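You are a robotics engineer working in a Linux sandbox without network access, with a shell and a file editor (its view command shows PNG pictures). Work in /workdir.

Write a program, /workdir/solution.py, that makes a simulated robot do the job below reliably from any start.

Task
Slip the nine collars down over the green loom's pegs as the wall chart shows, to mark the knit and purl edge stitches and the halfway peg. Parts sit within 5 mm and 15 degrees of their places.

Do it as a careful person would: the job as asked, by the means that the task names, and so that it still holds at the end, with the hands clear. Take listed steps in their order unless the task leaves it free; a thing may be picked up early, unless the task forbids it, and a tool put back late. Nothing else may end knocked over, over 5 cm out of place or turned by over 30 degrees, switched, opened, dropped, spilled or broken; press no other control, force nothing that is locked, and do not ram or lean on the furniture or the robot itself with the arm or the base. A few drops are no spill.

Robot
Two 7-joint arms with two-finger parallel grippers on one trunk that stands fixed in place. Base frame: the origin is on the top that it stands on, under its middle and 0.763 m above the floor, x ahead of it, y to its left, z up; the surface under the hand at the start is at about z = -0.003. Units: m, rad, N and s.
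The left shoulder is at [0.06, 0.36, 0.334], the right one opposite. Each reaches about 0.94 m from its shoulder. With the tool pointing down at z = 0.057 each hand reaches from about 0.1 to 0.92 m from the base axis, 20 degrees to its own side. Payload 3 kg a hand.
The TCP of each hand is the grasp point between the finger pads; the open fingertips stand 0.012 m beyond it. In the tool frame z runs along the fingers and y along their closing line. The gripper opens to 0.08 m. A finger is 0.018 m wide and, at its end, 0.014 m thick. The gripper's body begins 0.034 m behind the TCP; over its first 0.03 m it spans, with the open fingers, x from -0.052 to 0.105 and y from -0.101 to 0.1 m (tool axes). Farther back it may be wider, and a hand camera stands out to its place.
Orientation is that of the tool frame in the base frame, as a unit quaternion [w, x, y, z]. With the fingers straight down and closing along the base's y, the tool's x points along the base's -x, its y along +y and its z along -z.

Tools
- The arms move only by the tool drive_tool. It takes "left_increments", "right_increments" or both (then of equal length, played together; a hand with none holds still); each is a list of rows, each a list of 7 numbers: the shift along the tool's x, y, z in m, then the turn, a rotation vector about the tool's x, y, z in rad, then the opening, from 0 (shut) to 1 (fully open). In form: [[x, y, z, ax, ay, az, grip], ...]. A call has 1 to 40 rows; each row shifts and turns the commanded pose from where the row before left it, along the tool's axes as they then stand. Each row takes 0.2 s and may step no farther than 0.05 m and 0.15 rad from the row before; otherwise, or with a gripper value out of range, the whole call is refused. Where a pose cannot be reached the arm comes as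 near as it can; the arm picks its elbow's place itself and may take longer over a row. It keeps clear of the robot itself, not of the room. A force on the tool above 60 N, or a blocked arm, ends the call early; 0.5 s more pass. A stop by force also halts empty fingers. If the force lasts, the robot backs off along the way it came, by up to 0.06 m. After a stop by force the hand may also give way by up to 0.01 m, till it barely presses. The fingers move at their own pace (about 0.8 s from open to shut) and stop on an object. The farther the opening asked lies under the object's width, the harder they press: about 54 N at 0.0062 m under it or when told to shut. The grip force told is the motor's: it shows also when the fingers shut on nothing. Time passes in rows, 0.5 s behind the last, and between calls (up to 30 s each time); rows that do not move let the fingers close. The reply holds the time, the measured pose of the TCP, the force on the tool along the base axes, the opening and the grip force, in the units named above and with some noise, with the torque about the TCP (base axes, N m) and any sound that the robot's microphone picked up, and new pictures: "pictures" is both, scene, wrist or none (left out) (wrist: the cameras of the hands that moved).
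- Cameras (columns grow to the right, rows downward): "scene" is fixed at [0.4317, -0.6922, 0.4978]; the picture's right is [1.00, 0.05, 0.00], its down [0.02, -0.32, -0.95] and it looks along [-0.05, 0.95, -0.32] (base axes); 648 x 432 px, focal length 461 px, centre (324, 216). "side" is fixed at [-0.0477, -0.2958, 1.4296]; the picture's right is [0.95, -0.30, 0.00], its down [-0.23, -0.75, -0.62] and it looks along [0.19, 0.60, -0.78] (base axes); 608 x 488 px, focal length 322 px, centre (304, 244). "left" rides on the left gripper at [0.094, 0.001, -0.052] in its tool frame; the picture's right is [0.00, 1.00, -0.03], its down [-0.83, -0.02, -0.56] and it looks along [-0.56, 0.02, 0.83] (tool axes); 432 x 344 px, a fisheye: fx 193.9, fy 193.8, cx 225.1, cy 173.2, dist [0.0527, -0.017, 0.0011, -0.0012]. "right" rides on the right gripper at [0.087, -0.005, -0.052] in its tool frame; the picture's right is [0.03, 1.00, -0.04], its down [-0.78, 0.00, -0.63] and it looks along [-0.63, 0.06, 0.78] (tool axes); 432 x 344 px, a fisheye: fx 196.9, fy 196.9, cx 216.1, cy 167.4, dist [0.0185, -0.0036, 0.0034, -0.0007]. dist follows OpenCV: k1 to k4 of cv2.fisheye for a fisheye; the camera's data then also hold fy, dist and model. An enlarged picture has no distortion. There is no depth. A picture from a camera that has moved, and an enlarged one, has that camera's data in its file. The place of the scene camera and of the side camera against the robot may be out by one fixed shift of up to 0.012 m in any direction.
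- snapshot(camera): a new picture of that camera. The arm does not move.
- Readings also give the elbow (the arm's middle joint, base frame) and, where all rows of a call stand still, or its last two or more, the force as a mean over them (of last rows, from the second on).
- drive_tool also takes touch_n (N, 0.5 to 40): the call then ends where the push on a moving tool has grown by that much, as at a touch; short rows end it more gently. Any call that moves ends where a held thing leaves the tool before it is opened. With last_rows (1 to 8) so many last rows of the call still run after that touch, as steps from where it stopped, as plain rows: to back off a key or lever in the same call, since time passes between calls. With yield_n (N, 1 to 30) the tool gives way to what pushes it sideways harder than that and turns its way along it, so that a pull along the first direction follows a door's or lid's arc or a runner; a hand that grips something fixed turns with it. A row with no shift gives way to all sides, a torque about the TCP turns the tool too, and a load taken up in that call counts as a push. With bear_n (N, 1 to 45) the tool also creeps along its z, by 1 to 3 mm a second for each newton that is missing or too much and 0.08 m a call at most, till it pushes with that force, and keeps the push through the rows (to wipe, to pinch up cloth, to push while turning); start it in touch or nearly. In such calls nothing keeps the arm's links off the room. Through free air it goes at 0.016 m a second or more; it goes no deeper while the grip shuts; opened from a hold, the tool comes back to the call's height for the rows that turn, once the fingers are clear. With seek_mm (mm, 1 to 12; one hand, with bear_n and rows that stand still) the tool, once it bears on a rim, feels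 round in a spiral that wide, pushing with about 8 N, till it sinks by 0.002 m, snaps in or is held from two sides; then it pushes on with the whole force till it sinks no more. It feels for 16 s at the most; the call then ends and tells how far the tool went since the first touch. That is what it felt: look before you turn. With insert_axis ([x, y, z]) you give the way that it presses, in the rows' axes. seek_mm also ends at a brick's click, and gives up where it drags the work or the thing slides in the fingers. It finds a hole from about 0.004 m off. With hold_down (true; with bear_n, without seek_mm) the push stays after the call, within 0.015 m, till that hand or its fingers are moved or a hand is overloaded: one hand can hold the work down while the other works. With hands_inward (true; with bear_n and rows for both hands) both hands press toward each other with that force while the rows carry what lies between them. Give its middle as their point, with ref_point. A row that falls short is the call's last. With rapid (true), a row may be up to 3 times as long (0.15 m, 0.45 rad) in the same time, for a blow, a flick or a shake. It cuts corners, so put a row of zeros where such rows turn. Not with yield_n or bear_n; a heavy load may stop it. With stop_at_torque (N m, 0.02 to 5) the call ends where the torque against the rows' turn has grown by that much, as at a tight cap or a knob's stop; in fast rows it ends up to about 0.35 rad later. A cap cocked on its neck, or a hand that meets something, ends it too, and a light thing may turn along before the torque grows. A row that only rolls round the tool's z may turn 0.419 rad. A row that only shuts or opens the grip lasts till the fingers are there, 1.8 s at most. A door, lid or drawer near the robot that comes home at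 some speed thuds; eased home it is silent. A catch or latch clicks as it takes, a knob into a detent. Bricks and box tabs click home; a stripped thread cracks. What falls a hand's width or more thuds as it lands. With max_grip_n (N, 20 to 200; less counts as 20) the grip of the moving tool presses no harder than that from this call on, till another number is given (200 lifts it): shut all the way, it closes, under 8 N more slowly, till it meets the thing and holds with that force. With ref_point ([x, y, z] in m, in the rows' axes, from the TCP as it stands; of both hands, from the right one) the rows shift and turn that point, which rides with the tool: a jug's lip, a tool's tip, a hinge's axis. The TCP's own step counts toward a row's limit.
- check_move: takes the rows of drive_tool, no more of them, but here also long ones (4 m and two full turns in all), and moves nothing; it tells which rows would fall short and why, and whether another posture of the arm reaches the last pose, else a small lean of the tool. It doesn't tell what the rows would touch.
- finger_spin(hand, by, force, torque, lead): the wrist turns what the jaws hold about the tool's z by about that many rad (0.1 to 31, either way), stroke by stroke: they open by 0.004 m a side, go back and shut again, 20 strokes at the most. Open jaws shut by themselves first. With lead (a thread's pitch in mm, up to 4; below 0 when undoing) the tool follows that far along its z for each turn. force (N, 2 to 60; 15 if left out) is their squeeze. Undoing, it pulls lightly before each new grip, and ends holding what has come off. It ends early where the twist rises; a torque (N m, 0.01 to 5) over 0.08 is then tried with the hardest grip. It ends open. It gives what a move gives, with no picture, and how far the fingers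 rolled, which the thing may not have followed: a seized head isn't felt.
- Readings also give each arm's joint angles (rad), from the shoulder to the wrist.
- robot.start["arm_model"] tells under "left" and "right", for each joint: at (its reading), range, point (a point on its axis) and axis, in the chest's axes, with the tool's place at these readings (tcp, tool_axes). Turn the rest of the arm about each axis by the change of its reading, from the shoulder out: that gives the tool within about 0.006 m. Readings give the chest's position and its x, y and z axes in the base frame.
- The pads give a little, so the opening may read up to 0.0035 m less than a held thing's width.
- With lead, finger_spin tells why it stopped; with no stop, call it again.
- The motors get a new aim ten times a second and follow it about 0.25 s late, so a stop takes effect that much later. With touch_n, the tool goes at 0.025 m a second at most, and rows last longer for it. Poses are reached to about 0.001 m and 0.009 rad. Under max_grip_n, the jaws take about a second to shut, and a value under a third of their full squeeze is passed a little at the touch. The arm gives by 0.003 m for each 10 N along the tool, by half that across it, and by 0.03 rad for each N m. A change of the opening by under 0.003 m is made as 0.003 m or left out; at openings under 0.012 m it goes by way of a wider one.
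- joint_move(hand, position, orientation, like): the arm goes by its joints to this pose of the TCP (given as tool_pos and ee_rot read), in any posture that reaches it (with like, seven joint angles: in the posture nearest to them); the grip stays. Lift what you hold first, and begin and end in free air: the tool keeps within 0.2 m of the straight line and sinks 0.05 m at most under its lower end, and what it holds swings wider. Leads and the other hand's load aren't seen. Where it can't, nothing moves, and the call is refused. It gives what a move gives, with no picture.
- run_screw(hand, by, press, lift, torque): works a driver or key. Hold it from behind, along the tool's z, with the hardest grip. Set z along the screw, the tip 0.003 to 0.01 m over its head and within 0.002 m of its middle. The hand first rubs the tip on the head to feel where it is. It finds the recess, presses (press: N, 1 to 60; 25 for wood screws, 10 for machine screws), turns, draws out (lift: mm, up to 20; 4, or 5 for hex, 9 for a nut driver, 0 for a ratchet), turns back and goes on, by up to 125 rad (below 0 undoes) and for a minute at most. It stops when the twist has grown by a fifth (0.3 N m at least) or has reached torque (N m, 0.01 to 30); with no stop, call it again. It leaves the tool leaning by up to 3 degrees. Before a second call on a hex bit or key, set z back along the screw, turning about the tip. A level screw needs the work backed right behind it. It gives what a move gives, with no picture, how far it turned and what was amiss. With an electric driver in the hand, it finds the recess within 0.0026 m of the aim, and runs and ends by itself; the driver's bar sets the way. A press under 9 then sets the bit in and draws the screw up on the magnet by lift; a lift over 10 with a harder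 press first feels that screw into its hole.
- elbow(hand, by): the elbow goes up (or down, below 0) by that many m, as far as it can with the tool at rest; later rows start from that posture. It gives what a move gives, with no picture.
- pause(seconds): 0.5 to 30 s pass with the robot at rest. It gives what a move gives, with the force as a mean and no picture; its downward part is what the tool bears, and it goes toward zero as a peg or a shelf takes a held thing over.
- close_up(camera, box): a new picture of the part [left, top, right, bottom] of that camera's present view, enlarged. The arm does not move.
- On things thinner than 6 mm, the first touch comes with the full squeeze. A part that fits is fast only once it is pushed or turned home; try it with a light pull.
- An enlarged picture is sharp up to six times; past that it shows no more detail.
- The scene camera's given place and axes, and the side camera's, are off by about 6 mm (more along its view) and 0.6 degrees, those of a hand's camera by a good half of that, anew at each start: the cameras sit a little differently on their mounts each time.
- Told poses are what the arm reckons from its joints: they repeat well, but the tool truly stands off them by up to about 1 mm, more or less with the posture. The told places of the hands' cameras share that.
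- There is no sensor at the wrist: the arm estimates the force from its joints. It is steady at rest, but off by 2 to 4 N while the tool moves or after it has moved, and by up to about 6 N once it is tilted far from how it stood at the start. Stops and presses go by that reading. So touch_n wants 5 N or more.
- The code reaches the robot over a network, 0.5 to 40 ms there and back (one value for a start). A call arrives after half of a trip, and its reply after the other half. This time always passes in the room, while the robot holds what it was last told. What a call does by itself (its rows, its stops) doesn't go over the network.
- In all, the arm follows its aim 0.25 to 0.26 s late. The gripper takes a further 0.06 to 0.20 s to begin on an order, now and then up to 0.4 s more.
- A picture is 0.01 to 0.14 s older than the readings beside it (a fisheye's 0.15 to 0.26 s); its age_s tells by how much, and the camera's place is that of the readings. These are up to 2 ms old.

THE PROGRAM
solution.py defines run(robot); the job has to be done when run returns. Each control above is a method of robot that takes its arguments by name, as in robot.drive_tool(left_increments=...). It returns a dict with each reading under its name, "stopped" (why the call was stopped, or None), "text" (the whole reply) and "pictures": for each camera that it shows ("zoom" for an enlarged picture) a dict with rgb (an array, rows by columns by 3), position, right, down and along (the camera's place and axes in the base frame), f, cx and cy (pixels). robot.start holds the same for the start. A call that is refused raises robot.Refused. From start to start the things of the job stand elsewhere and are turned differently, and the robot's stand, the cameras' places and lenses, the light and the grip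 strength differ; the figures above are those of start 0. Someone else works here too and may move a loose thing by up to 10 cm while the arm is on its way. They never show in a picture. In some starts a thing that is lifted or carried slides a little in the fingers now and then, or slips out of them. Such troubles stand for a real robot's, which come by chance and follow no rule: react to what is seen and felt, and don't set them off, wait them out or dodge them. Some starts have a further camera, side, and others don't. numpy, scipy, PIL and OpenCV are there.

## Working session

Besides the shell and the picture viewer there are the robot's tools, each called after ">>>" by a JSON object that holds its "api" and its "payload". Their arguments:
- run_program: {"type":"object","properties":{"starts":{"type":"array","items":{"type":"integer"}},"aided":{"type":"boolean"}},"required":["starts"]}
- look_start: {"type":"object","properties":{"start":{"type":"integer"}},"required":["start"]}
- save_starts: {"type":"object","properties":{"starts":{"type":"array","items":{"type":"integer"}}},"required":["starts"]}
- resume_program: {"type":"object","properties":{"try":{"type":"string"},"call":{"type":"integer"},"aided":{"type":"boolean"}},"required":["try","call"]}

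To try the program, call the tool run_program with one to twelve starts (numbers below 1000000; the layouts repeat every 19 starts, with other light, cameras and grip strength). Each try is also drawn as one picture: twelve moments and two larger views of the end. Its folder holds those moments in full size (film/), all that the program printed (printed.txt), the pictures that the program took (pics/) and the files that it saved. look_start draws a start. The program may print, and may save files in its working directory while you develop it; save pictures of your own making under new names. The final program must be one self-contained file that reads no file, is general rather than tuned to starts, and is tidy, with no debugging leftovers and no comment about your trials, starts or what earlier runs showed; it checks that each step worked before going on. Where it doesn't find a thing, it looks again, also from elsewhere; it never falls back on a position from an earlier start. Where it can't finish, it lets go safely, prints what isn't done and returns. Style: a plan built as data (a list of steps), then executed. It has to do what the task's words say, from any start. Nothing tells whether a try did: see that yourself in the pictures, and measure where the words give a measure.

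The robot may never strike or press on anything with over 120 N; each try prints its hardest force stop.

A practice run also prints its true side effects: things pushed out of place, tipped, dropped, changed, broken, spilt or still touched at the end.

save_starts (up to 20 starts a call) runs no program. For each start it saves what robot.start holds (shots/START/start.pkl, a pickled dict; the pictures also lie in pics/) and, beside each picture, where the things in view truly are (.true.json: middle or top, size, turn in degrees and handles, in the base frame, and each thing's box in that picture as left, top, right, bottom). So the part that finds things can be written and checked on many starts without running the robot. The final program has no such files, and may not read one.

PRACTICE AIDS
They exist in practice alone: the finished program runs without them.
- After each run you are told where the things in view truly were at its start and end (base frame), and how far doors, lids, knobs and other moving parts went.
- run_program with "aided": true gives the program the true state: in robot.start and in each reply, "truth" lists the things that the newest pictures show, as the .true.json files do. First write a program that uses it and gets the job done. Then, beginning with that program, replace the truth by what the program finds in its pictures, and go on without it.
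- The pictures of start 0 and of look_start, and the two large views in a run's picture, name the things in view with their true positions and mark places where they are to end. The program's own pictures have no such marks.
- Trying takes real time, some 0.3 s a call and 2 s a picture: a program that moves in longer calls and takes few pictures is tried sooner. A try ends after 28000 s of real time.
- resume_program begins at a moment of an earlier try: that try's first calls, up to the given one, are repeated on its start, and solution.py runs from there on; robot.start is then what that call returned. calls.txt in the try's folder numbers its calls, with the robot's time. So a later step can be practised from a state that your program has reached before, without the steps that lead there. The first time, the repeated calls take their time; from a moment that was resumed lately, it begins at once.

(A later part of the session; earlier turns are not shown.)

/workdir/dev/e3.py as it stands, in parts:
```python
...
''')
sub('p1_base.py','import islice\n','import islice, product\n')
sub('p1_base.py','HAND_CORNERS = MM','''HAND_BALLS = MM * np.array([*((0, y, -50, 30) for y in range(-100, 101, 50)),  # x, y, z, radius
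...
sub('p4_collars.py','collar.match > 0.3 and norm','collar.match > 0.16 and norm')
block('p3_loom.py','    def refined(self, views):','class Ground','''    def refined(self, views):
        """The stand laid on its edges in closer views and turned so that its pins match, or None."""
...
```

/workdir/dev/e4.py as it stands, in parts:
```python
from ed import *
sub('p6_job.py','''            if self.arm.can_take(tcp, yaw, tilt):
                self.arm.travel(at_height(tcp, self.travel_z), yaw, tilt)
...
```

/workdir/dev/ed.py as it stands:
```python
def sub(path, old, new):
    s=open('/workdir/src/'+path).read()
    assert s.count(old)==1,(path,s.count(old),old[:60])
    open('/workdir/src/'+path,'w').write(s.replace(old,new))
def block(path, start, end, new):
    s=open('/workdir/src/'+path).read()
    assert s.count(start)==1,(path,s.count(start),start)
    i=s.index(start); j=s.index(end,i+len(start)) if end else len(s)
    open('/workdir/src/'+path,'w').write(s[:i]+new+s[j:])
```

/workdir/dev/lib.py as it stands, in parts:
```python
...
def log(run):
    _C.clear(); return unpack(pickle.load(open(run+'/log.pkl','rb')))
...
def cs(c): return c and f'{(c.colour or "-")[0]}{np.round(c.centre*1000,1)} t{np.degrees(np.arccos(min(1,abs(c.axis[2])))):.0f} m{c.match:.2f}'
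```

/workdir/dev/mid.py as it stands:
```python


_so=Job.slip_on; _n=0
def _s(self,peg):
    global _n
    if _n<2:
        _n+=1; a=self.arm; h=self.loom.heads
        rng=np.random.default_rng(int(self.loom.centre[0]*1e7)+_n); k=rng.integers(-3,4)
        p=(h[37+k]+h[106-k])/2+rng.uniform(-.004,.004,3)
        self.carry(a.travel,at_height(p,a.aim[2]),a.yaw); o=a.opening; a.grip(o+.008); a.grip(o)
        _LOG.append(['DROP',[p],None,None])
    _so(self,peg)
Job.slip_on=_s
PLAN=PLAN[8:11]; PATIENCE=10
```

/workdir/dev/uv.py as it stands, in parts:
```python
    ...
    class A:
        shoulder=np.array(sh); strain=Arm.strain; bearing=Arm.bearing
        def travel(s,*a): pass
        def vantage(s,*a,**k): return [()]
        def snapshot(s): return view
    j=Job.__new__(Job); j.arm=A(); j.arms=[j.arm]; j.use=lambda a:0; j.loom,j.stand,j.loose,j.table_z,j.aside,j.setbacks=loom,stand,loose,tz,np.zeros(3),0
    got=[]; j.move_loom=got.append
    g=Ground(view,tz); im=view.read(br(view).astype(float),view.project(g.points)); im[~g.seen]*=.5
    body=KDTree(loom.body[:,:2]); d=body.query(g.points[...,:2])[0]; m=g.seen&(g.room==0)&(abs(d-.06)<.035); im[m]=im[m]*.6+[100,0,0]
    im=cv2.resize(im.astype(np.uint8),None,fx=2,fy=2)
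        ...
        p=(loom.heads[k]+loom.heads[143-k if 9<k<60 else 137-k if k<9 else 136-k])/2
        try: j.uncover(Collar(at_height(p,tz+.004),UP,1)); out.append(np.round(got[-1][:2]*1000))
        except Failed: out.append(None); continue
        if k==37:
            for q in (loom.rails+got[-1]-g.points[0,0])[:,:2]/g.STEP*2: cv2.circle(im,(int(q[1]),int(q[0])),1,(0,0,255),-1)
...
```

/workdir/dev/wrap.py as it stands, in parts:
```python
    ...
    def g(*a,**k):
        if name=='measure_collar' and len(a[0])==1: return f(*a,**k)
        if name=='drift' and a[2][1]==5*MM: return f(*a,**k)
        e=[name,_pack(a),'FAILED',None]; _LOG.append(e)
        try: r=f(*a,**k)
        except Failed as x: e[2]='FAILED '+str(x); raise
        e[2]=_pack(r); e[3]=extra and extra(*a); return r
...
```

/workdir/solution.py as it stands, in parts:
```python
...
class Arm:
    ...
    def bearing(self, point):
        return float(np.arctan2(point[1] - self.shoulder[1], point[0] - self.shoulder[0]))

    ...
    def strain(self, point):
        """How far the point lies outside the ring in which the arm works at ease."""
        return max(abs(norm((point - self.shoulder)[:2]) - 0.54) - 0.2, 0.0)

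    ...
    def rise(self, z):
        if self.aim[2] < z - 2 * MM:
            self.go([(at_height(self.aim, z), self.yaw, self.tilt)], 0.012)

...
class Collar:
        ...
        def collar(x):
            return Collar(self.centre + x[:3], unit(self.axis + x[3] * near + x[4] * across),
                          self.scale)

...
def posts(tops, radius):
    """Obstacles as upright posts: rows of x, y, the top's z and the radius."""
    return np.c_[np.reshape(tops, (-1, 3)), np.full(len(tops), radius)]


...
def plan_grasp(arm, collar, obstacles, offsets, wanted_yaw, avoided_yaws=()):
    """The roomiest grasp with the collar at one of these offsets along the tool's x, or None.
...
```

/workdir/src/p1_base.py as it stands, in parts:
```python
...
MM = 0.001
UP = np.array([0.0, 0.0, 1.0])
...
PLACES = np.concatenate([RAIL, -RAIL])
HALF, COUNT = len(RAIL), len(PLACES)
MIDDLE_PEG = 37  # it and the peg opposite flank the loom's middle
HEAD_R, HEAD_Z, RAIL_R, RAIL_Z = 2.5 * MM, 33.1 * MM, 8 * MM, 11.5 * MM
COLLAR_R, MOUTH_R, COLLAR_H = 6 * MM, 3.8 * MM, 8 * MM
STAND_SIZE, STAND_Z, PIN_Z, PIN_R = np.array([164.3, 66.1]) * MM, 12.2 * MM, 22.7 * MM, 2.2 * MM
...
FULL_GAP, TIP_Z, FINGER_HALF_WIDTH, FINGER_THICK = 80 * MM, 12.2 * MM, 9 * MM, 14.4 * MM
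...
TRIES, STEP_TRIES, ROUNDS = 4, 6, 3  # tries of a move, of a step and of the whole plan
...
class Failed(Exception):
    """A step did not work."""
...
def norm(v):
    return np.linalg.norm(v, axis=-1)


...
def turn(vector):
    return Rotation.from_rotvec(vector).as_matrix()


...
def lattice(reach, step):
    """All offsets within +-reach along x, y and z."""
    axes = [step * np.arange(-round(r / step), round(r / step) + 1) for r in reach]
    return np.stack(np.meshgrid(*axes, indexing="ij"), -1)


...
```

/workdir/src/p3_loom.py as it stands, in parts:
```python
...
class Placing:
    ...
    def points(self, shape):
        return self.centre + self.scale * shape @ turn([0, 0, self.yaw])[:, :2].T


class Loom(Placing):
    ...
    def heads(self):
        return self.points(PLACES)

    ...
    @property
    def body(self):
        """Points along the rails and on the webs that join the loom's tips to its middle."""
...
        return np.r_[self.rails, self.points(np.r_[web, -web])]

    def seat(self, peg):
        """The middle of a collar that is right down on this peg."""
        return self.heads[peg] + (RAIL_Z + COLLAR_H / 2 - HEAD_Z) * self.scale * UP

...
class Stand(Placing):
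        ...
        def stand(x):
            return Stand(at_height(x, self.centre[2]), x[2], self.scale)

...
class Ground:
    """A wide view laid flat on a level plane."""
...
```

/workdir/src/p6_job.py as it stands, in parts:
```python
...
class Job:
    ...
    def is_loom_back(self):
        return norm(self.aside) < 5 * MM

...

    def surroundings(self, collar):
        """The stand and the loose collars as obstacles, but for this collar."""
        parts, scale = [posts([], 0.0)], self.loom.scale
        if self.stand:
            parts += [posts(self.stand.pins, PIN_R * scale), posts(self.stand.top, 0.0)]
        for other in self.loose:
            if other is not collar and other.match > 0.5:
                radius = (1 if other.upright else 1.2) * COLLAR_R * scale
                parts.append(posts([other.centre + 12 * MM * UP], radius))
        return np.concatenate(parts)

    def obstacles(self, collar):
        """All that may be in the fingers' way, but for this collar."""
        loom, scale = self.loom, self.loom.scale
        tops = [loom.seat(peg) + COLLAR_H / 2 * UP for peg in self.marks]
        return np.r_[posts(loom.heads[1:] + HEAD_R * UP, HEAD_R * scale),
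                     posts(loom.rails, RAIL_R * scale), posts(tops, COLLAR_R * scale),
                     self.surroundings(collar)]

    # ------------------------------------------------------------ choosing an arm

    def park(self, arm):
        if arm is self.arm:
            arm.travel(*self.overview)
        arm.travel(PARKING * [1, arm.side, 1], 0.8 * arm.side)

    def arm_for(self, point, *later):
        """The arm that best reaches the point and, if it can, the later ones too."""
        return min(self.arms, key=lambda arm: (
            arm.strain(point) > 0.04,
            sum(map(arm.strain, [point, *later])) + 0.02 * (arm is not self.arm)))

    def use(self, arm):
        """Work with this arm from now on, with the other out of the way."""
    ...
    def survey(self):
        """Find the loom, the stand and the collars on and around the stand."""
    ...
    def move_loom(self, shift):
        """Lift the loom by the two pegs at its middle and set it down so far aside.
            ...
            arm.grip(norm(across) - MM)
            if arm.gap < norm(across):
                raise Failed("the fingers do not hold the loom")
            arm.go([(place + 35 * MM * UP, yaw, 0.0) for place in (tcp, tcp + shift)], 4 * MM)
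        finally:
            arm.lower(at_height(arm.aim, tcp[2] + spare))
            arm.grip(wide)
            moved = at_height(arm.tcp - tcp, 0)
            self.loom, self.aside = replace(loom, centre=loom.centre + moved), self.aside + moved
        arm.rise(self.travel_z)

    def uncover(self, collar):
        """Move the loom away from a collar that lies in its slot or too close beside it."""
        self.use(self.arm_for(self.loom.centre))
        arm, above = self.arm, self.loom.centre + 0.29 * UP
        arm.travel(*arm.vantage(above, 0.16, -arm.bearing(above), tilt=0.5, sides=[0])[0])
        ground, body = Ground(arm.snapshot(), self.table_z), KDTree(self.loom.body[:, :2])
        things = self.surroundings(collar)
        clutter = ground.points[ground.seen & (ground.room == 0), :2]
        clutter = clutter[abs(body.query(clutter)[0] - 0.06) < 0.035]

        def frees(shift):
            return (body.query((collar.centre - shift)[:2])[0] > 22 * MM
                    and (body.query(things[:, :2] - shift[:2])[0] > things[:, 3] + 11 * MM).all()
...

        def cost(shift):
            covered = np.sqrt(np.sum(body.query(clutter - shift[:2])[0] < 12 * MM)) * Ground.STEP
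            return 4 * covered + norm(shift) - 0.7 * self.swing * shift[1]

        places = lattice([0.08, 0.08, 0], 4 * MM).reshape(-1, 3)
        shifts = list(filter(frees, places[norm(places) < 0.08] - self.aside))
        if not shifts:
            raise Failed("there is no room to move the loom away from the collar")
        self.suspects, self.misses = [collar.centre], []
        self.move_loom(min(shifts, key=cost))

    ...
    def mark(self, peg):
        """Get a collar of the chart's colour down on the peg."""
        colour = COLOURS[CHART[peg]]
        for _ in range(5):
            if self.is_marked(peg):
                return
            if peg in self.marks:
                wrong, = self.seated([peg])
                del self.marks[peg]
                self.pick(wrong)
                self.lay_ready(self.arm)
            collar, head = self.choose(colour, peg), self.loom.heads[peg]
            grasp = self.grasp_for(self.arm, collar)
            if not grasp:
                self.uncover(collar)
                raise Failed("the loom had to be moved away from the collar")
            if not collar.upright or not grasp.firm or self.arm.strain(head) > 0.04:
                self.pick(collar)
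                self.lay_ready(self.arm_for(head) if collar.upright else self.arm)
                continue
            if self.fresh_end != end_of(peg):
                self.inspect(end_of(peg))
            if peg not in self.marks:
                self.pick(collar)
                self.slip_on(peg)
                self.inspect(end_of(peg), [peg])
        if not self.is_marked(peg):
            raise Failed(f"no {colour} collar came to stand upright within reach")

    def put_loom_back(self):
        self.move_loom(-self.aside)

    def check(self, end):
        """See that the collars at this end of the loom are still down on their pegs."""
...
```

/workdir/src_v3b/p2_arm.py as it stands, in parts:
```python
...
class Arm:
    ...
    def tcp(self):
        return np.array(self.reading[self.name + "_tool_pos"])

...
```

```bash
cd /workdir/dev && python3 - <<'E'
from ed import *
sub('p1_base.py','''HEAD_R, HEAD_Z, RAIL_R, RAIL_Z = 2.5 * MM, 33.1 * MM, 8 * MM, 11.5 * MM''',
 '''HEAD_R, HEAD_Z, RAIL_R, RAIL_Z, WEB_Z = 2.5 * MM, 33.1 * MM, 8 * MM, 11.5 * MM, 8 * MM''')
block('p3_loom.py','    def body(self):','    def seat(','''    def webs(self):
        """Points on the tops of the webs that join the loom's tips to its middle."""
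        web = np.linspace(PLACES[HALF - 2:HALF + 1, None], PLACES[33:40], 8).reshape(-1, 2)
        return self.points(np.r_[web, -web]) + (WEB_Z - HEAD_Z) * self.scale * UP

''')
f='p6_job.py'
block(f,'    def surroundings(self, collar):','    # ------------------------------------------------------------ choosing an arm','''    def obstacles(self, collar):
        """All that may be in the fingers' way, but for this collar."""
        loom, scale = self.loom, self.loom.scale
        tops = [loom.seat(peg) + COLLAR_H / 2 * UP for peg in self.marks]
        parts = [posts(loom.heads[1:] + HEAD_R * UP, HEAD_R * scale), posts(tops, COLLAR_R * scale),
                 posts(loom.rails, RAIL_R * scale), posts(loom.webs, 0.75 * RAIL_R * scale)]
        if self.stand:
            parts += [posts(self.stand.pins, PIN_R * scale), posts(self.stand.top, 0.0)]
        for other in self.others(collar):
            radius = (1 if other.upright else 1.2) * COLLAR_R * scale
            parts.append(posts([other.centre + 12 * MM * UP], radius))
        return np.concatenate(parts)

    def others(self, collar):
        """The loose collars that were seen well, but for this one."""
        return [other for other in self.loose if other is not collar and other.match > 0.5]

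''')
block(f,'        ground, body = Ground(arm.snapshot()','        places = lattice([0.08','''        ground = Ground(arm.snapshot(), self.table_z)
        body = KDTree(np.r_[self.loom.rails, self.loom.webs][:, :2])

        def room(points, shift=0.0):
            return body.query((points - shift)[..., :2])[0]

        clutter = ground.points[ground.seen & (ground.room == 0)]
        clutter = clutter[abs(room(clutter) - 0.06) < 0.035]

        def frees(shift):
            return (room(collar.centre, shift) > max(room(collar.centre) + 8 * MM, 22 * MM)
                    and (not self.stand or room(self.stand.top, shift).min() > 11 * MM)
                    and arm.strain(self.loom.centre + shift) < 0.03)

        def cost(shift):
            covered = np.sqrt(np.sum(room(clutter, shift) < 12 * MM)) * Ground.STEP
            buried = sum(room(other.centre, shift) < 16 * MM for other in self.others(collar))
            return 4 * covered + 0.015 * buried + norm(shift) - 0.3 * self.swing * shift[1]

''')
sub(f,'''self.aside + moved
        arm.rise(self.travel_z)
''','''self.aside + moved
        arm.rise(self.travel_z)
        self.survey()
''')
sub(f,'''                raise Failed("the loom had to be moved away from the collar")
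''','''                continue
''')
sub(f,'        for _ in range(5):\n','        for _ in range(STEP_TRIES):\n')
sub(f,'''    def put_loom_back(self):
        self.move_loom(-self.aside)
''','''    def put_loom_back(self):
        if not self.is_loom_back():
            self.move_loom(-self.aside)
''')
E
sed -i 's/KDTree(loom.body\[:,:2\])/KDTree(np.r_[loom.rails,loom.webs][:,:2])/' uv.py; time python3 uv.py; cd ..;  cat src/p*.py dev/wrap.py dev/mid.py > solution.py; grep -n "surroundings\|\.body" src/*.py
```

```text
_start10 [20. 32.] [12. 48.] [ 36. -52.] [52. 60.] [20. 36.] [32. 32.] [36. 20.]
_start16 [-32. -16.] [12. 36.] [-12.  56.] [-28. -44.] [-28. -24.] [-36.   0.] [-36.   0.]
6_start2 [28. 28.] [24. 52.] [-24.  56.] [-12. -44.] [24. 28.] [36. 24.] [36. 24.]
6_start9 [36. 24.] [20. 52.] [-12.  68.] [52. 24.] [32. 24.] [36. 16.] [36. 16.]
real	0m11.505s
user	0m11.553s
sys	0m0.148s
```

>>> {"api": "run_program", "payload": {"starts": [2,9,124,7,4,12]}}

```text
start 2: the program ran to its end; ended at 1427 s after 1052 calls; force stops 0; side effects: loom hook tipped; loom hook was pushed out of place; picture: runs/058_start2/film.png
truly, at the start (base frame, m): serpentine knitting loom middle [0.354, 0.109, 0.015], turned -84.0 degrees; knit peg collar middle [0.204, 0.004, 0.014], turned 2.0 degrees; purl peg collar middle [0.208, 0.046, 0.014], turned 47.0 degrees; knit peg collar middle [0.25, -0.011, 0.014], turned 67.0 degrees; purl peg collar middle [0.224, -0.115, 0.014], turned 119.0 degrees; knit peg collar middle [0.232, -0.089, 0.014], turned -10.0 degrees; purl peg collar middle [0.202, -0.028, 0.014], turned 152.0 degrees; knit peg collar middle [0.254, -0.069, 0.014], turned -102.0 degrees; purl peg collar middle [0.223, -0.052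, 0.014], turned -163.0 degrees; halfway peg collar middle [0.254, -0.044, 0.014], turned 111.0 degrees; leftover yarn middle [0.657, -0.312, 0.016]; bead jar lid middle [0.77, -0.143, 0.086], turned -54.0 degrees; spot key middle [0.511, -0.204, 0.01], slid to -0.0 (shut 0.0, open 0.001); lamp key middle [0.516, -0.183, 0.01], slid to -0.0 (shut 0.0, open 0.001); lamp remote middle [0.516, -0.178, 0.003], turned -103.0 degrees; bead jar middle [0.77, -0.143, 0.044], turned -54.0 degrees
truly, at the end (base frame, m): serpentine knitting loom middle [0.355, 0.106, 0.015], turned -83.0 degrees; knit peg collar middle [0.204, 0.004, 0.014], turned 2.0 degrees; purl peg collar middle [0.208, 0.046, 0.014], turned 47.0 degrees; knit peg collar middle [0.25, -0.011, 0.014], turned 67.0 degrees; purl peg collar middle [0.225, -0.115, 0.014], turned 119.0 degrees; knit peg collar middle [0.232, -0.089, 0.014], turned -10.0 degrees; purl peg collar middle [0.203, -0.028, 0.014], turned 152.0 degrees; knit peg collar middle [0.254, -0.069, 0.014], turned -101.0 degrees; purl peg collar middle [0.223, -0.052, 0.014], turned -163.0 degrees; halfway peg collar middle [0.403, 0.162, 0.012], turned 57.0 degrees; crochet hook middle [0.589, 0.018, 0.0], turned -79.0 degrees; crochet hook middle [0.625, 0.009, 0.001], turned -88.0 degrees; pencil middle [0.652, 0.144, 0.001], turned 15.0 degrees; hook pot middle [0.696, 0.08, 0.041], turned -86.0 degrees; collar stand middle [0.236, -0.03, 0.009], turned -83.0 degrees; pattern sheet middle [0.627, 0.309, -0.003], its own corners [[0.535, 0.4, -0.003], [0.572, 0.193, -0.003], [0.718, 0.219, -0.003], [0.681, 0.426, -0.003]], 100% lying open
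truly, parts that move: spot key slides from 0 (shut) to 1 (open) mm: -0 at the start, -0 to -0 on the way, -0 at the end; lamp key slides from 0 (shut) to 1 (open) mm: -0 at the start, -0 to -0 on the way, -0 at the end; yarn scale tare button slides from 0 (shut) to 2 (open) mm: -0 at the start, -0 to -0 on the way, -0 at the end; count key slides from 0 (shut) to 1 (open) mm: -0 at the start, -0 to -0 on the way, -0 at the end; winder spindle turns from 0 (shut) to 360 (open) degrees: 0 at the start, 0 to 0 on the way, 0 at the end
Setback (halfway collar on peg 69): the collar does not show between the fingers
Setback (halfway collar on peg 69): the fingers do not feel the collar
Setback (halfway collar on peg 69): the collar has moved between the fingers
Setback (halfway collar on peg 69): the fingers met something beside the collar
Setback (halfway collar on peg 69): the fingers met something beside the collar
All nine collars are down on their pegs.

start 9: the program ran to its end; ended at 2856 s after 1781 calls; force stops 0; side effects: none; picture: runs/058_start9/film.png
truly, at the start (base frame, m): serpentine knitting loom middle [0.335, 0.245, 0.009], turned -81.0 degrees; knit peg collar middle [0.201, 0.142, 0.008], turned -64.0 degrees; purl peg collar middle [0.254, 0.071, 0.008], turned 17.0 degrees; knit peg collar middle [0.232, 0.145, 0.008], turned 128.0 degrees; purl peg collar middle [0.207, 0.054, 0.008], turned 156.0 degrees; knit peg collar middle [0.216, 0.079, 0.008], turned 124.0 degrees; purl peg collar middle [0.247, 0.105, 0.008], turned 112.0 degrees; knit peg collar middle [0.191, 0.198, 0.008], turned 121.0 degrees; purl peg collar middle [0.161, 0.162, -0.003], turned -78.0 degrees; halfway peg collar middle [0.19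, 0.115, 0.008], turned 48.0 degrees; lamp key middle [0.472, -0.054, 0.004], slid to -0.0 (shut 0.0, open 0.001); bead jar lid middle [0.719, 0.003, 0.08], turned -82.0 degrees; lamp remote middle [0.475, -0.05, -0.003], turned -132.0 degrees; spot key middle [0.458, -0.07, 0.004], slid to -0.0 (shut 0.0, open 0.001); bead jar middle [0.719, 0.003, 0.037], turned -82.0 degrees; crochet hook middle [0.569, 0.191, -0.006], turned -82.0 degrees
truly, at the end (base frame, m): serpentine knitting loom middle [0.336, 0.243, 0.018], turned -81.0 degrees; knit peg collar middle [0.201, 0.142, 0.008], turned -63.0 degrees; purl peg collar middle [0.255, 0.071, 0.008], turned 17.0 degrees; knit peg collar middle [0.232, 0.145, 0.008], turned 128.0 degrees; purl peg collar middle [0.207, 0.054, 0.008], turned 156.0 degrees; knit peg collar middle [0.216, 0.079, 0.008], turned 124.0 degrees; purl peg collar middle [0.247, 0.105, 0.008], turned 112.0 degrees; knit peg collar middle [0.191, 0.198, 0.008], turned 121.0 degrees; purl peg collar middle [0.161, 0.162, -0.003], turned -78.0 degrees; crochet hook middle [0.569, 0.191, -0.006], turned -82.0 degrees; lamp remote middle [0.475, -0.049, -0.003], turned -132.0 degrees; spot key middle [0.456, -0.069, 0.004], slid to -0.0 (shut 0.0, open 0.001); crochet hook middle [0.623, 0.176, -0.005], turned -92.0 degrees; collar stand middle [0.22, 0.125, 0.003], turned -77.0 degrees; pencil middle [0.598, 0.315, -0.005], turned 11.0 degrees; bead jar lid middle [0.719, 0.003, 0.08], turned -82.0 degrees
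truly, parts that move: lamp key slides from 0 (shut) to 1 (open) mm: -0 at the start, -0 to -0 on the way, -0 at the end; spot key slides from 0 (shut) to 1 (open) mm: -0 at the start, -0 to -0 on the way, -0 at the end; yarn scale tare button slides from 0 (shut) to 2 (open) mm: -0 at the start, -0 to -0 on the way, -0 at the end; count key slides from 0 (shut) to 1 (open) mm: -0 at the start, -0 to -0 on the way, -0 at the end; reset key slides from 0 (shut) to 1 (open) mm: -0 at the start, -0 to -0 on the way, -0 at the end; winder spindle turns from 0 (shut) to 360 (open) degrees: 0 at the start, 0 to 0 on the way, 0 at the end
Setback (halfway collar on peg 69): the collar does not show between the fingers
Setback (halfway collar on peg 69): the fingers do not feel the collar
Setback (halfway collar on peg 69): the fingers met something beside the collar
Setback (halfway collar on peg 69): the collar has moved between the fingers
Setback (halfway collar on peg 69): the fingers do not feel the collar
Setback (halfway collar on peg 69): the fingers do not feel the collar
Setback (halfway collar on peg 69): no loose orange collar is in sight and in reach
Setback (halfway collar on peg 69): no loose orange collar is in sight and in reach
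Setback (halfway collar on peg 69): no loose orange collar is in sight and in reach
Setback (halfway collar on peg 69): no loose orange collar is in sight and in reach
Setback (halfway collar on peg 69): no loose orange collar is in sight and in reach
Setback (halfway collar on peg 69): no loose orange collar is in sight and in reach
Not done: halfway collar on peg 69

start 124: the program ran to its end; ended at 913 s after 765 calls; force stops 0; side effects: none; picture: runs/058_start124/film.png
truly, at the start (base frame, m): serpentine knitting loom middle [0.364, 0.027, 0.014], turned -79.0 degrees; purl peg collar middle [0.262, -0.168, 0.013], turned -39.0 degrees; halfway peg collar middle [0.284, -0.153, 0.013], turned 8.0 degrees; hook pot middle [0.727, 0.073, 0.047], turned -116.0 degrees; pencil middle [0.616, 0.105, -0.001], turned 21.0 degrees; crochet hook middle [0.555, -0.005, -0.002], turned -61.0 degrees; knitted swatch middle [0.402, -0.44, 0.0], its own corners [[0.282, -0.368, 0.0], [0.322, -0.55, 0.001], [0.515, -0.509, 0.0], [0.475, -0.326, 0.0]], 100% lying open; pattern sheet middle [0.61, 0.249, -0.004], its own corners [[0.511, 0.33, -0.004], [0.567, 0.128, -0.004], [0.71, 0.167, -0.004], [0.653, 0.37, -0.004]], 100% lying open; crochet hook middle [0.66, -0.095, 0.0], turned -101.0 degrees; leftover yarn middle [0.685, -0.372, 0.014]; yarn cake middle [0.649, -0.591, 0.025], turned 157.0 degrees; notions dish middle [0.769, -0.092, 0.011], turned -88.0 degrees; ring stitch marker middle [0.357, -0.317, -0.004], turned -35.0 degrees; ring stitch marker middle [0.33, -0.311, -0.004], turned -28.0 degrees; winder spindle middle [0.784, -0.527, 0.076], turned to 0.0 degrees (shut 0.0, open 360.0); yarn scale middle [0.411, -0.655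, 0.004], turned -87.0 degrees
truly, at the end (base frame, m): serpentine knitting loom middle [0.363, 0.025, 0.014], turned -79.0 degrees; knit peg collar middle [0.247, -0.023, 0.013], turned 172.0 degrees; purl peg collar middle [0.247, -0.058, 0.013], turned 85.0 degrees; knit peg collar middle [0.275, -0.054, 0.013], turned 94.0 degrees; purl peg collar middle [0.217, -0.175, 0.0], turned 119.0 degrees; knit peg collar middle [0.253, -0.138, 0.013], turned 146.0 degrees; purl peg collar middle [0.279, -0.123, 0.013], turned 5.0 degrees; knit peg collar middle [0.254, -0.089, 0.013], turned -27.0 degrees; purl peg collar middle [0.262, -0.168, 0.013], turned -39.0 degrees; halfway peg collar middle [0.409, 0.087, 0.011], turned 13.0 degrees; crochet hook middle [0.555, -0.005, -0.002], turned -61.0 degrees; pencil middle [0.616, 0.105, -0.001], turned 21.0 degrees; pattern sheet middle [0.61, 0.249, -0.004], its own corners [[0.511, 0.33, -0.004], [0.567, 0.128, -0.004], [0.71, 0.167, -0.004], [0.653, 0.37, -0.004]], 100% lying open; hook pot middle [0.727, 0.073, 0.047], turned -116.0 degrees; collar stand middle [0.258, -0.094, 0.008], turned -83.0 degrees; crochet hook middle [0.66, -0.095, 0.0], turned -101.0 degrees
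truly, parts that move: winder spindle turns from 0 (shut) to 360 (open) degrees: 0 at the start, 0 to 0 on the way, 0 at the end; lamp key slides from 0 (shut) to 1 (open) mm: -0 at the start, -0 to -0 on the way, -0 at the end; spot key slides from 0 (shut) to 1 (open) mm: -0 at the start, -0 to -0 on the way, -0 at the end; yarn scale tare button slides from 0 (shut) to 2 (open) mm: -0 at the start, -0 to -0 on the way, -0 at the end; count key slides from 0 (shut) to 1 (open) mm: -0 at the start, -0 to -0 on the way, -0 at the end
Setback (halfway collar on peg 69): the collar has moved between the fingers
Setback (halfway collar on peg 69): the collar has moved between the fingers
Setback (halfway collar on peg 69): the fingers do not feel the collar
All nine collars are down on their pegs.

start 7: the program ran to its end; ended at 744 s after 595 calls; force stops 0; side effects: none; picture: runs/058_start7/film.png
truly, at the start (base frame, m): serpentine knitting loom middle [0.352, 0.186, 0.013], turned -87.0 degrees; knit peg collar middle [0.227, 0.13, 0.012], turned -97.0 degrees; purl peg collar middle [0.26, 0.031, 0.012], turned 153.0 degrees; knit peg collar middle [0.242, 0.016, 0.012], turned -95.0 degrees; purl peg collar middle [0.181, 0.125, 0.001], turned 98.0 degrees; knit peg collar middle [0.228, 0.043, 0.012], turned -179.0 degrees; purl peg collar middle [0.182, 0.151, 0.001], turned 32.0 degrees; knit peg collar middle [0.265, 0.091, 0.012], turned 155.0 degrees; purl peg collar middle [0.227, 0.097, 0.012], turned -146.0 degrees; halfway peg collar middle [0.236, 0.071, 0.012], turned -100.0 degrees; bead jar lid middle [0.7, -0.075, 0.086], turned -95.0 degrees; bead jar middle [0.7, -0.075, 0.043], turned -95.0 degrees; notions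 dish middle [0.704, 0.028, 0.013], turned -118.0 degrees; hook pot middle [0.712, 0.159, 0.046], turned -78.0 degrees; crochet hook middle [0.617, 0.074, 0.001], turned -91.0 degrees; crochet hook middle [0.583, 0.057, 0.0], turned -86.0 degrees
truly, at the end (base frame, m): serpentine knitting loom middle [0.353, 0.185, 0.013], turned -87.0 degrees; knit peg collar middle [0.227, 0.13, 0.012], turned -97.0 degrees; purl peg collar middle [0.26, 0.031, 0.012], turned 153.0 degrees; knit peg collar middle [0.242, 0.016, 0.012], turned -95.0 degrees; purl peg collar middle [0.181, 0.125, 0.001], turned 98.0 degrees; knit peg collar middle [0.228, 0.043, 0.012], turned -179.0 degrees; purl peg collar middle [0.182, 0.151, 0.001], turned 32.0 degrees; knit peg collar middle [0.265, 0.091, 0.012], turned 155.0 degrees; purl peg collar middle [0.227, 0.098, 0.012], turned -146.0 degrees; halfway peg collar middle [0.401, 0.235, 0.011], turned 30.0 degrees; crochet hook middle [0.583, 0.057, 0.0], turned -86.0 degrees; crochet hook middle [0.617, 0.074, 0.001], turned -91.0 degrees; collar stand middle [0.24, 0.075, 0.008], turned -84.0 degrees; pencil middle [0.65, 0.247, 0.001], turned 0.0 degrees; hook pot middle [0.712, 0.159, 0.046], turned -78.0 degrees; lamp remote middle [0.489, -0.127, 0.003], turned -96.0 degrees
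truly, parts that move: lamp key slides from 0 (shut) to 1 (open) mm: -0 at the start, -0 to -0 on the way, -0 at the end; spot key slides from 0 (shut) to 1 (open) mm: -0 at the start, -0 to -0 on the way, -0 at the end; reset key slides from 0 (shut) to 1 (open) mm: -0 at the start, -0 to -0 on the way, -0 at the end; count key slides from 0 (shut) to 1 (open) mm: -0 at the start, -0 to -0 on the way, -0 at the end
Setback (halfway collar on peg 69): the collar has moved between the fingers
Setback (halfway collar on peg 69): the collar does not show between the fingers
All nine collars are down on their pegs.

start 4: the program ran to its end; ended at 501 s after 410 calls; force stops 0; side effects: none; picture: runs/058_start4/film.png
truly, at the start (base frame, m): serpentine knitting loom middle [0.313, 0.097, 0.013], turned -88.0 degrees; bead jar lid middle [0.673, -0.17, 0.084], turned -92.0 degrees; pattern sheet middle [0.599, 0.279, -0.005], its own corners [[0.514, 0.375, -0.005], [0.537, 0.166, -0.005], [0.684, 0.182, -0.005], [0.661, 0.391, -0.005]], 100% lying open; bead jar middle [0.673, -0.17, 0.041], turned -92.0 degrees; lamp key middle [0.511, -0.208, 0.007], slid to -0.0 (shut 0.0, open 0.001); lamp remote middle [0.514, -0.204, 0.001], turned -137.0 degrees; spot key middle [0.495, -0.223, 0.007], slid to -0.0 (shut 0.0, open 0.001); pencil middle [0.622, 0.132, -0.001], turned -1.0 degrees; crochet hook middle [0.596, -0.053, -0.001], turned -78.0 degrees; notions dish middle [0.682, -0.068, 0.011], turned -88.0 degrees; crochet hook middle [0.541, -0.01, -0.002], turned -83.0 degrees; hook pot middle [0.678, 0.042, 0.042], turned -88.0 degrees; leftover yarn middle [0.576, -0.348, 0.013]; ring stitch marker middle [0.266, -0.242,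 -0.004], turned -73.0 degrees; coil stitch marker middle [0.26, 0.006, 0.007], turned -88.0 degrees; winder spindle middle [0.645, -0.515, 0.075], turned to 0.0 degrees (shut 0.0, open 360.0)
truly, at the end (base frame, m): serpentine knitting loom middle [0.314, 0.098, 0.013], turned -88.0 degrees; knit peg collar middle [0.143, -0.031, -0.001], turned 88.0 degrees; knit peg collar middle [0.134, -0.112, 0.0], turned 67.0 degrees; purl peg collar middle [0.172, -0.03, 0.011], turned 112.0 degrees; knit peg collar middle [0.219, -0.054, 0.011], turned -34.0 degrees; purl peg collar middle [0.164, -0.063, 0.011], turned 5.0 degrees; halfway peg collar middle [0.366, 0.151, 0.01], turned 163.0 degrees; crochet hook middle [0.541, -0.01, -0.002], turned -83.0 degrees; pencil middle [0.622, 0.132, -0.001], turned -1.0 degrees; hook pot middle [0.678, 0.042, 0.042], turned -88.0 degrees; crochet hook middle [0.596, -0.053, -0.001], turned -78.0 degrees; pattern sheet middle [0.599, 0.279, -0.005], its own corners [[0.514, 0.375, -0.005], [0.537, 0.166, -0.005], [0.684, 0.182, -0.005], [0.661, 0.391, -0.005]], 100% lying open; collar stand middle [0.189, -0.028, 0.006], turned -84.0 degrees; notions dish middle [0.682, -0.068, 0.011], turned -88.0 degrees; lamp remote middle [0.514, -0.204, 0.001], turned -137.0 degrees; bead jar lid middle [0.673, -0.17, 0.084], turned -92.0 degrees
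truly, parts that move: lamp key slides from 0 (shut) to 1 (open) mm: -0 at the start, -0 to -0 on the way, -0 at the end; spot key slides from 0 (shut) to 1 (open) mm: -0 at the start, -0 to -0 on the way, -0 at the end; winder spindle turns from 0 (shut) to 360 (open) degrees: 0 at the start, 0 to 0 on the way, 0 at the end; count key slides from 0 (shut) to 1 (open) mm: -0 at the start, -0 to -0 on the way, -0 at the end
Setback (halfway collar on peg 69): the right collar does not show on pegs [69]
Setback (halfway collar on peg 69): the collar has moved between the fingers
Setback (halfway collar on peg 69): the collar does not show between the fingers
All nine collars are down on their pegs.

start 12: the program ran to its end; ended at 826 s after 645 calls; force stops 0; side effects: none; picture: runs/058_start12/film.png
truly, at the start (base frame, m): serpentine knitting loom middle [0.351, 0.044, 0.016], turned -93.0 degrees; bead jar lid middle [0.692, -0.275, 0.088], turned -54.0 degrees; bead jar middle [0.692, -0.275, 0.046], turned -54.0 degrees; pattern sheet middle [0.651, 0.2, -0.001], its own corners [[0.575, 0.303, -0.001], [0.579, 0.093, -0.001], [0.727, 0.097, -0.001], [0.723, 0.307, -0.001]], 100% lying open; lamp key middle [0.446, -0.307, 0.012], slid to -0.0 (shut 0.0, open 0.001); leftover yarn middle [0.622, -0.433, 0.018]; spot key middle [0.444, -0.329, 0.012], slid to -0.0 (shut 0.0, open 0.001); lamp remote middle [0.446, -0.302, 0.005], turned -96.0 degrees; notions dish middle [0.725, -0.158, 0.015], turned -139.0 degrees; crochet hook middle [0.568, -0.106, 0.002], turned -97.0 degrees; crochet hook middle [0.603, -0.096, 0.003], turned -97.0 degrees; pencil middle [0.661, 0.048, 0.003], turned -3.0 degrees; hook pot middle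 [0.684, -0.027, 0.047], turned -95.0 degrees; winder spindle middle [0.629, -0.595, 0.079], turned to 0.0 degrees (shut 0.0, open 360.0)
truly, at the end (base frame, m): serpentine knitting loom middle [0.357, 0.038, 0.016], turned -93.0 degrees; knit peg collar middle [0.248, -0.12, 0.015], turned 42.0 degrees; purl peg collar middle [0.198, -0.062, 0.015], turned -106.0 degrees; knit peg collar middle [0.234, -0.078, 0.015], turned 23.0 degrees; purl peg collar middle [0.197, 0.018, 0.015], turned -137.0 degrees; knit peg collar middle [0.208, -0.089, 0.015], turned 173.0 degrees; purl peg collar middle [0.246, -0.036, 0.015], turned -135.0 degrees; knit peg collar middle [0.209, -0.121, 0.015], turned -152.0 degrees; purl peg collar middle [0.235, -0.008, 0.015], turned 171.0 degrees; halfway peg collar middle [0.411, 0.084, 0.014], turned -36.0 degrees; pencil middle [0.661, 0.048, 0.003], turned -3.0 degrees; pattern sheet middle [0.651, 0.2, -0.001], its own corners [[0.575, 0.303, -0.001], [0.579, 0.093, -0.001], [0.727, 0.097, -0.001], [0.723, 0.307, -0.001]], 100% lying open; crochet hook middle [0.568, -0.106, 0.002], turned -97.0 degrees; hook pot middle [0.684, -0.027, 0.047], turned -95.0 degrees; crochet hook middle [0.603, -0.096, 0.003], turned -97.0 degrees; collar stand middle [0.222, -0.057, 0.01], turned -87.0 degrees
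truly, parts that move: lamp key slides from 0 (shut) to 1 (open) mm: -0 at the start, -0 to -0 on the way, -0 at the end; spot key slides from 0 (shut) to 1 (open) mm: -0 at the start, -0 to -0 on the way, -0 at the end; winder spindle turns from 0 (shut) to 360 (open) degrees: 0 at the start, 0 to 0 on the way, 0 at the end; count key slides from 0 (shut) to 1 (open) mm: -0 at the start, -0 to -0 on the way, -0 at the end; notions box lid turns from 0 (shut) to 115 (open) degrees: -0 at the start, -0 to -0 on the way, -0 at the end
Setback (halfway collar on peg 69): the right collar does not show on pegs [69]
Setback (halfway collar on peg 69): the collar has moved between the fingers
Setback (halfway collar on peg 69): the fingers do not feel the collar
All nine collars are down on their pegs.
```

```bash
cd /workdir/dev && cp -r ../src ../src_v4a; python3 brief.py ../runs/058_start{2,9} | grep -v "survey $" | cut -c1-150 | sed 's/ STOP  the force on the tool c/ STOP/g'; python3 - <<'E'
from lib import *
for run in ['058_start2','058_start9']:
    L=log('/workdir/runs/'+run); print(run,[i for i,e in enumerate(L) if e[0]=='find_loom'])
    for i,(n,a,r,x) in enumerate(L):
        if n=='find_stand': loom=a[1]
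        if n=='pick' and isinstance(r,str) and 'met some' in r:
            c=a[1]; g=L[i+1][2]; print(i,cs(c),'rel',np.round(((c.centre-loom.centre)@turn([0,0,loom.yaw]))[:2]*1000/loom.scale),'tcp rel',np.round(((g.tcp-loom.centre)@turn([0,0,loom.yaw]))[:2]*1000/loom.scale),'yaw rel',round(np.degrees(g.yaw-loom.yaw)),'foot',round(loom.foot_z*1000,1),'tip',round((g.tcp[2]-TIP_Z)*1000,1))
E
```

```text
== ../runs/058_start2 (224, 198)
14 o (255,-44,12) mer3.9 lo0.2,-1 g10.8:11.6/24 mh-1.1,.0,.87 g10.8:10.7/0! DROP [356.34 105.68] >69 [F] mh-4.8,.0,.41 DOWN0.0 lo0.5,0 
47 oL (356,110,4) mer-20.1 [F] lo0.6,1 g8.9:8.7/0! g8.6:9.3/0! g8.8:8.7/0! g8.2:7.8/0! 
100 MOVE [-24.  56.   0.] lo0.4,0 g28.1:33.1/52! lo0.2,0/51N 
126 oL (356,108,2) mer-3.4 lo0.5,0 g10.8:11.3/2 DOWN0.84 lo1.0,-0/3N 
140 o (168,98,1) mer4.0 lo0.7,1 g10.8:10.7/2 mh-.9,.0,1.00 g10.8:10.7/0! DROP [313.07 165.73] >69 [F] mh5.0,.6,.50 DOWN0.0 lo0.2,1 
191 MOVE [76.21  4.09  0.  ] lo0.7,-0 g28.1:33.1/57! lo0.4,-0/57N 
217 oL (312,169,2) mer0.2 [F] lo0.6,3 STOP 
233 oL (313,169,2) mer-2.0 [F] lo0.3,3 STOP 
272 MOVE [-60.18 -63.68   0.  ] lo0.3,-0 g28.1:33.1/58! lo0.7,-1/57N 
298 oL (312,168,2) mer4.0 lo0.3,-0 g10.8:10.7/1 DOWN0.84 lo0.6,-0/1N 
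312 o (151,85,1) mer4.0 lo0.2,-1 g10.8:11.3/2 mh-.1,.0,.98 >69 mh-.1,.0,.97 dr0.6 lo0.3,-1/10N  2:0.5 
328 MOVE [ 7.88  4.57 -0.  ] lo0.3,1 g28.1:33.1/57! lo0.7,0/57N 
== ../runs/058_start9 (231, 454)
14 o (190,115,8) mer3.9 lo0.5,0 g11.2:11.4/1 mh.0,.0,.93 g11.2:11.4/0! DROP [375.68 236.11] >69 [F] mh4.1,.4,.37 DOWN0.0 lo0.2,1 
27 survey (none37) (none42) 
67 MOVE [36. 60.  0.] lo0.2,-0 g29.0:34.3/26! lo0.2,-1/27N 
96 oL (378,232,-4) mer-4.0 [F] lo0.4,-0 g7.0:8.5/7! g12.9:12.4/0 g6.6:5.3/18! g12.9:13.3/0 g6.8:8.5/7! g12.9:12.4/0 g6.2:7.5/5! g12.9:12.6/0 
121 oL (377,233,-4) mer-7.5 [F] lo1.0,25 STOP the arm fell short 
161 MOVE [-11.92   3.8    0.  ] loom1.2 lo0.6,1 g29.0:34.3/27! lo0.6,-1/26N 
190 oL (378,234,-4) mer0.6 lo0.2,-0 g11.2:11.8/3 DOWN0.84 lo0.3,-0/3N 
204 o (412,186,-5) mer4.0 lo0.3,-1 STOP g11.2:11.2/1 mh-.1,.0,.97 g11.2:11.2/0! DROP [344.83 313.4 ] >69 [F] mh-2.7,.0,.50 DO
232 oL (344,312,0) mer-18.8 [F] lo0.4,1 g9.3:8.7/0! g8.9:9.3/0! g9.1:8.7/0! g8.5:9.5/0! 
279 MOVE [  7.52 -55.68   0.  ] lo0.7,-0 g29.1:34.3/27! lo0.3,-0/27N 
305 oL (343,310,-4) mer-5.1 [F] lo0.5,-1 g6.9:8.7/16! g6.6:9.0/14! g6.8:8.9/15! g6.2:8.5/17! 
324 MOVE [-31.78  -8.25  -0.  ] lo0.5,-0 g29.0:34.3/26! lo0.4,0/27N 
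441 survey (none456) 
058_start2 [2, 28, 59, 115, 154, 206, 222, 238, 287, 343]
217 o[312.3 168.7   1.8] t89 m0.81 rel [-13. -92.] tcp rel [ -9. -94.] yaw rel 151 foot -1.7 tip -0.7
233 o[312.5 168.8   1.9] t89 m0.83 rel [-12. -92.] tcp rel [ -8. -93.] yaw rel 154 foot -1.7 tip -0.6
058_start9 [2, 28, 82, 108, 126, 176, 219, 244, 294, 317, 339, 365, 391, 416, 442, 472]
121 o[377.3 232.6  -3.8] t88 m0.88 rel [67. -5.] tcp rel [69. -1.] yaw rel -118 foot -10.2 tip -6.3
```

```bash
cd /workdir/dev && python3 - <<'E'
from ed import *
f='p6_job.py'
block(f,'    def uncover(self, collar):','    # ------------------------------------------------------------ the steps of the plan','''    def best_loom_shift(self, collar, ground):
        """A shift of the loom that leaves room to grip the collar and covers little else."""
        arm, loom, obstacles = self.arm, self.loom, self.obstacles(collar)
        body = KDTree(np.r_[loom.rails, loom.webs][:, :2])

        def room(points, shift=0.0):
            return body.query((points - shift)[..., :2])[0]

        clutter = ground.points[ground.seen & (ground.room == 0)]
        clutter = clutter[abs(room(clutter) - 0.065) < 0.04]

        def frees(shift):
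            return (room(collar.centre, shift) > max(room(collar.centre) + 8 * MM, 24 * MM)
                    and (not self.stand or room(self.stand.top, shift).min() > 11 * MM)
                    and arm.strain(loom.centre + shift) < 0.03)

        def cost(shift):
            covered = np.sqrt(np.maximum(1 - room(clutter, shift) / 0.02, 0).sum()) * Ground.STEP
            buried = sum(room(other.centre, shift) < 16 * MM for other in self.others(collar))
            grasp = plan_grasp(arm, collar, obstacles + [*shift, 2 * MM], [0.0], arm.yaw)
            merit = grasp.merit if grasp else -12 * MM
            return norm(shift) + 8 * covered + 0.015 * buried - 5 * merit

        places = lattice([0.09, 0.09, 0], 5 * MM).reshape(-1, 3)
        shifts = list(filter(frees, places[norm(places) < 0.09] - self.aside))
        if not shifts:
            raise Failed("there is no room to move the loom away from the collar")
        return min(shifts, key=cost)

    def uncover(self, collar):
        """Move the loom away from a collar that lies in its slot or too close beside it."""
        self.use(self.arm_for(self.loom.centre))
        arm, above = self.arm, self.loom.centre + 0.29 * UP
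        arm.travel(*arm.vantage(above, 0.16, -arm.bearing(above), tilt=0.5, sides=[0])[0])
        shift = self.best_loom_shift(collar, Ground(arm.snapshot(), self.table_z))
        self.suspects, self.misses = [collar.centre], []
        self.move_loom(shift)

''')
E
sed -i 's/strain=Arm.strain;/strain=Arm.strain; yaws=Arm.yaws; allows=Arm.allows; side=int(np.sign(sh[1])); yaw=0;/; s/j.arms=\[j.arm\];/j.arms=[j.arm]; j.marks={};/; s/(Collar(at_height(p,tz+.004),UP,1))/(Collar(at_height(p,tz+.006),unit(at_height(p-loom.heads[k],0)),1))/' uv.py; time python3 uv.py; cd ..;  cat src/p*.py dev/wrap.py dev/mid.py > solution.py
```

```text
_start10 [15. 40.] [10. 50.] [ 45. -60.] [45. 70.] [20. 40.] [30. 45.] [40. 15.]
_start16 [-40. -20.] [ 5. 50.] [-20.  65.] [-25. -45.] [-30. -30.] [-45.   5.] [-40.   0.]
6_start2 [25. 35.] [15. 50.] [-20.  60.] [-10. -50.] [35. 30.] [35. 30.] [40. 15.]
6_start9 [30. 35.] [20. 55.] [-20.  65.] [50. 35.] [45. 25.] [35. 25.] [40. 20.]
real	1m0.939s
user	0m54.898s
sys	0m0.289s
```

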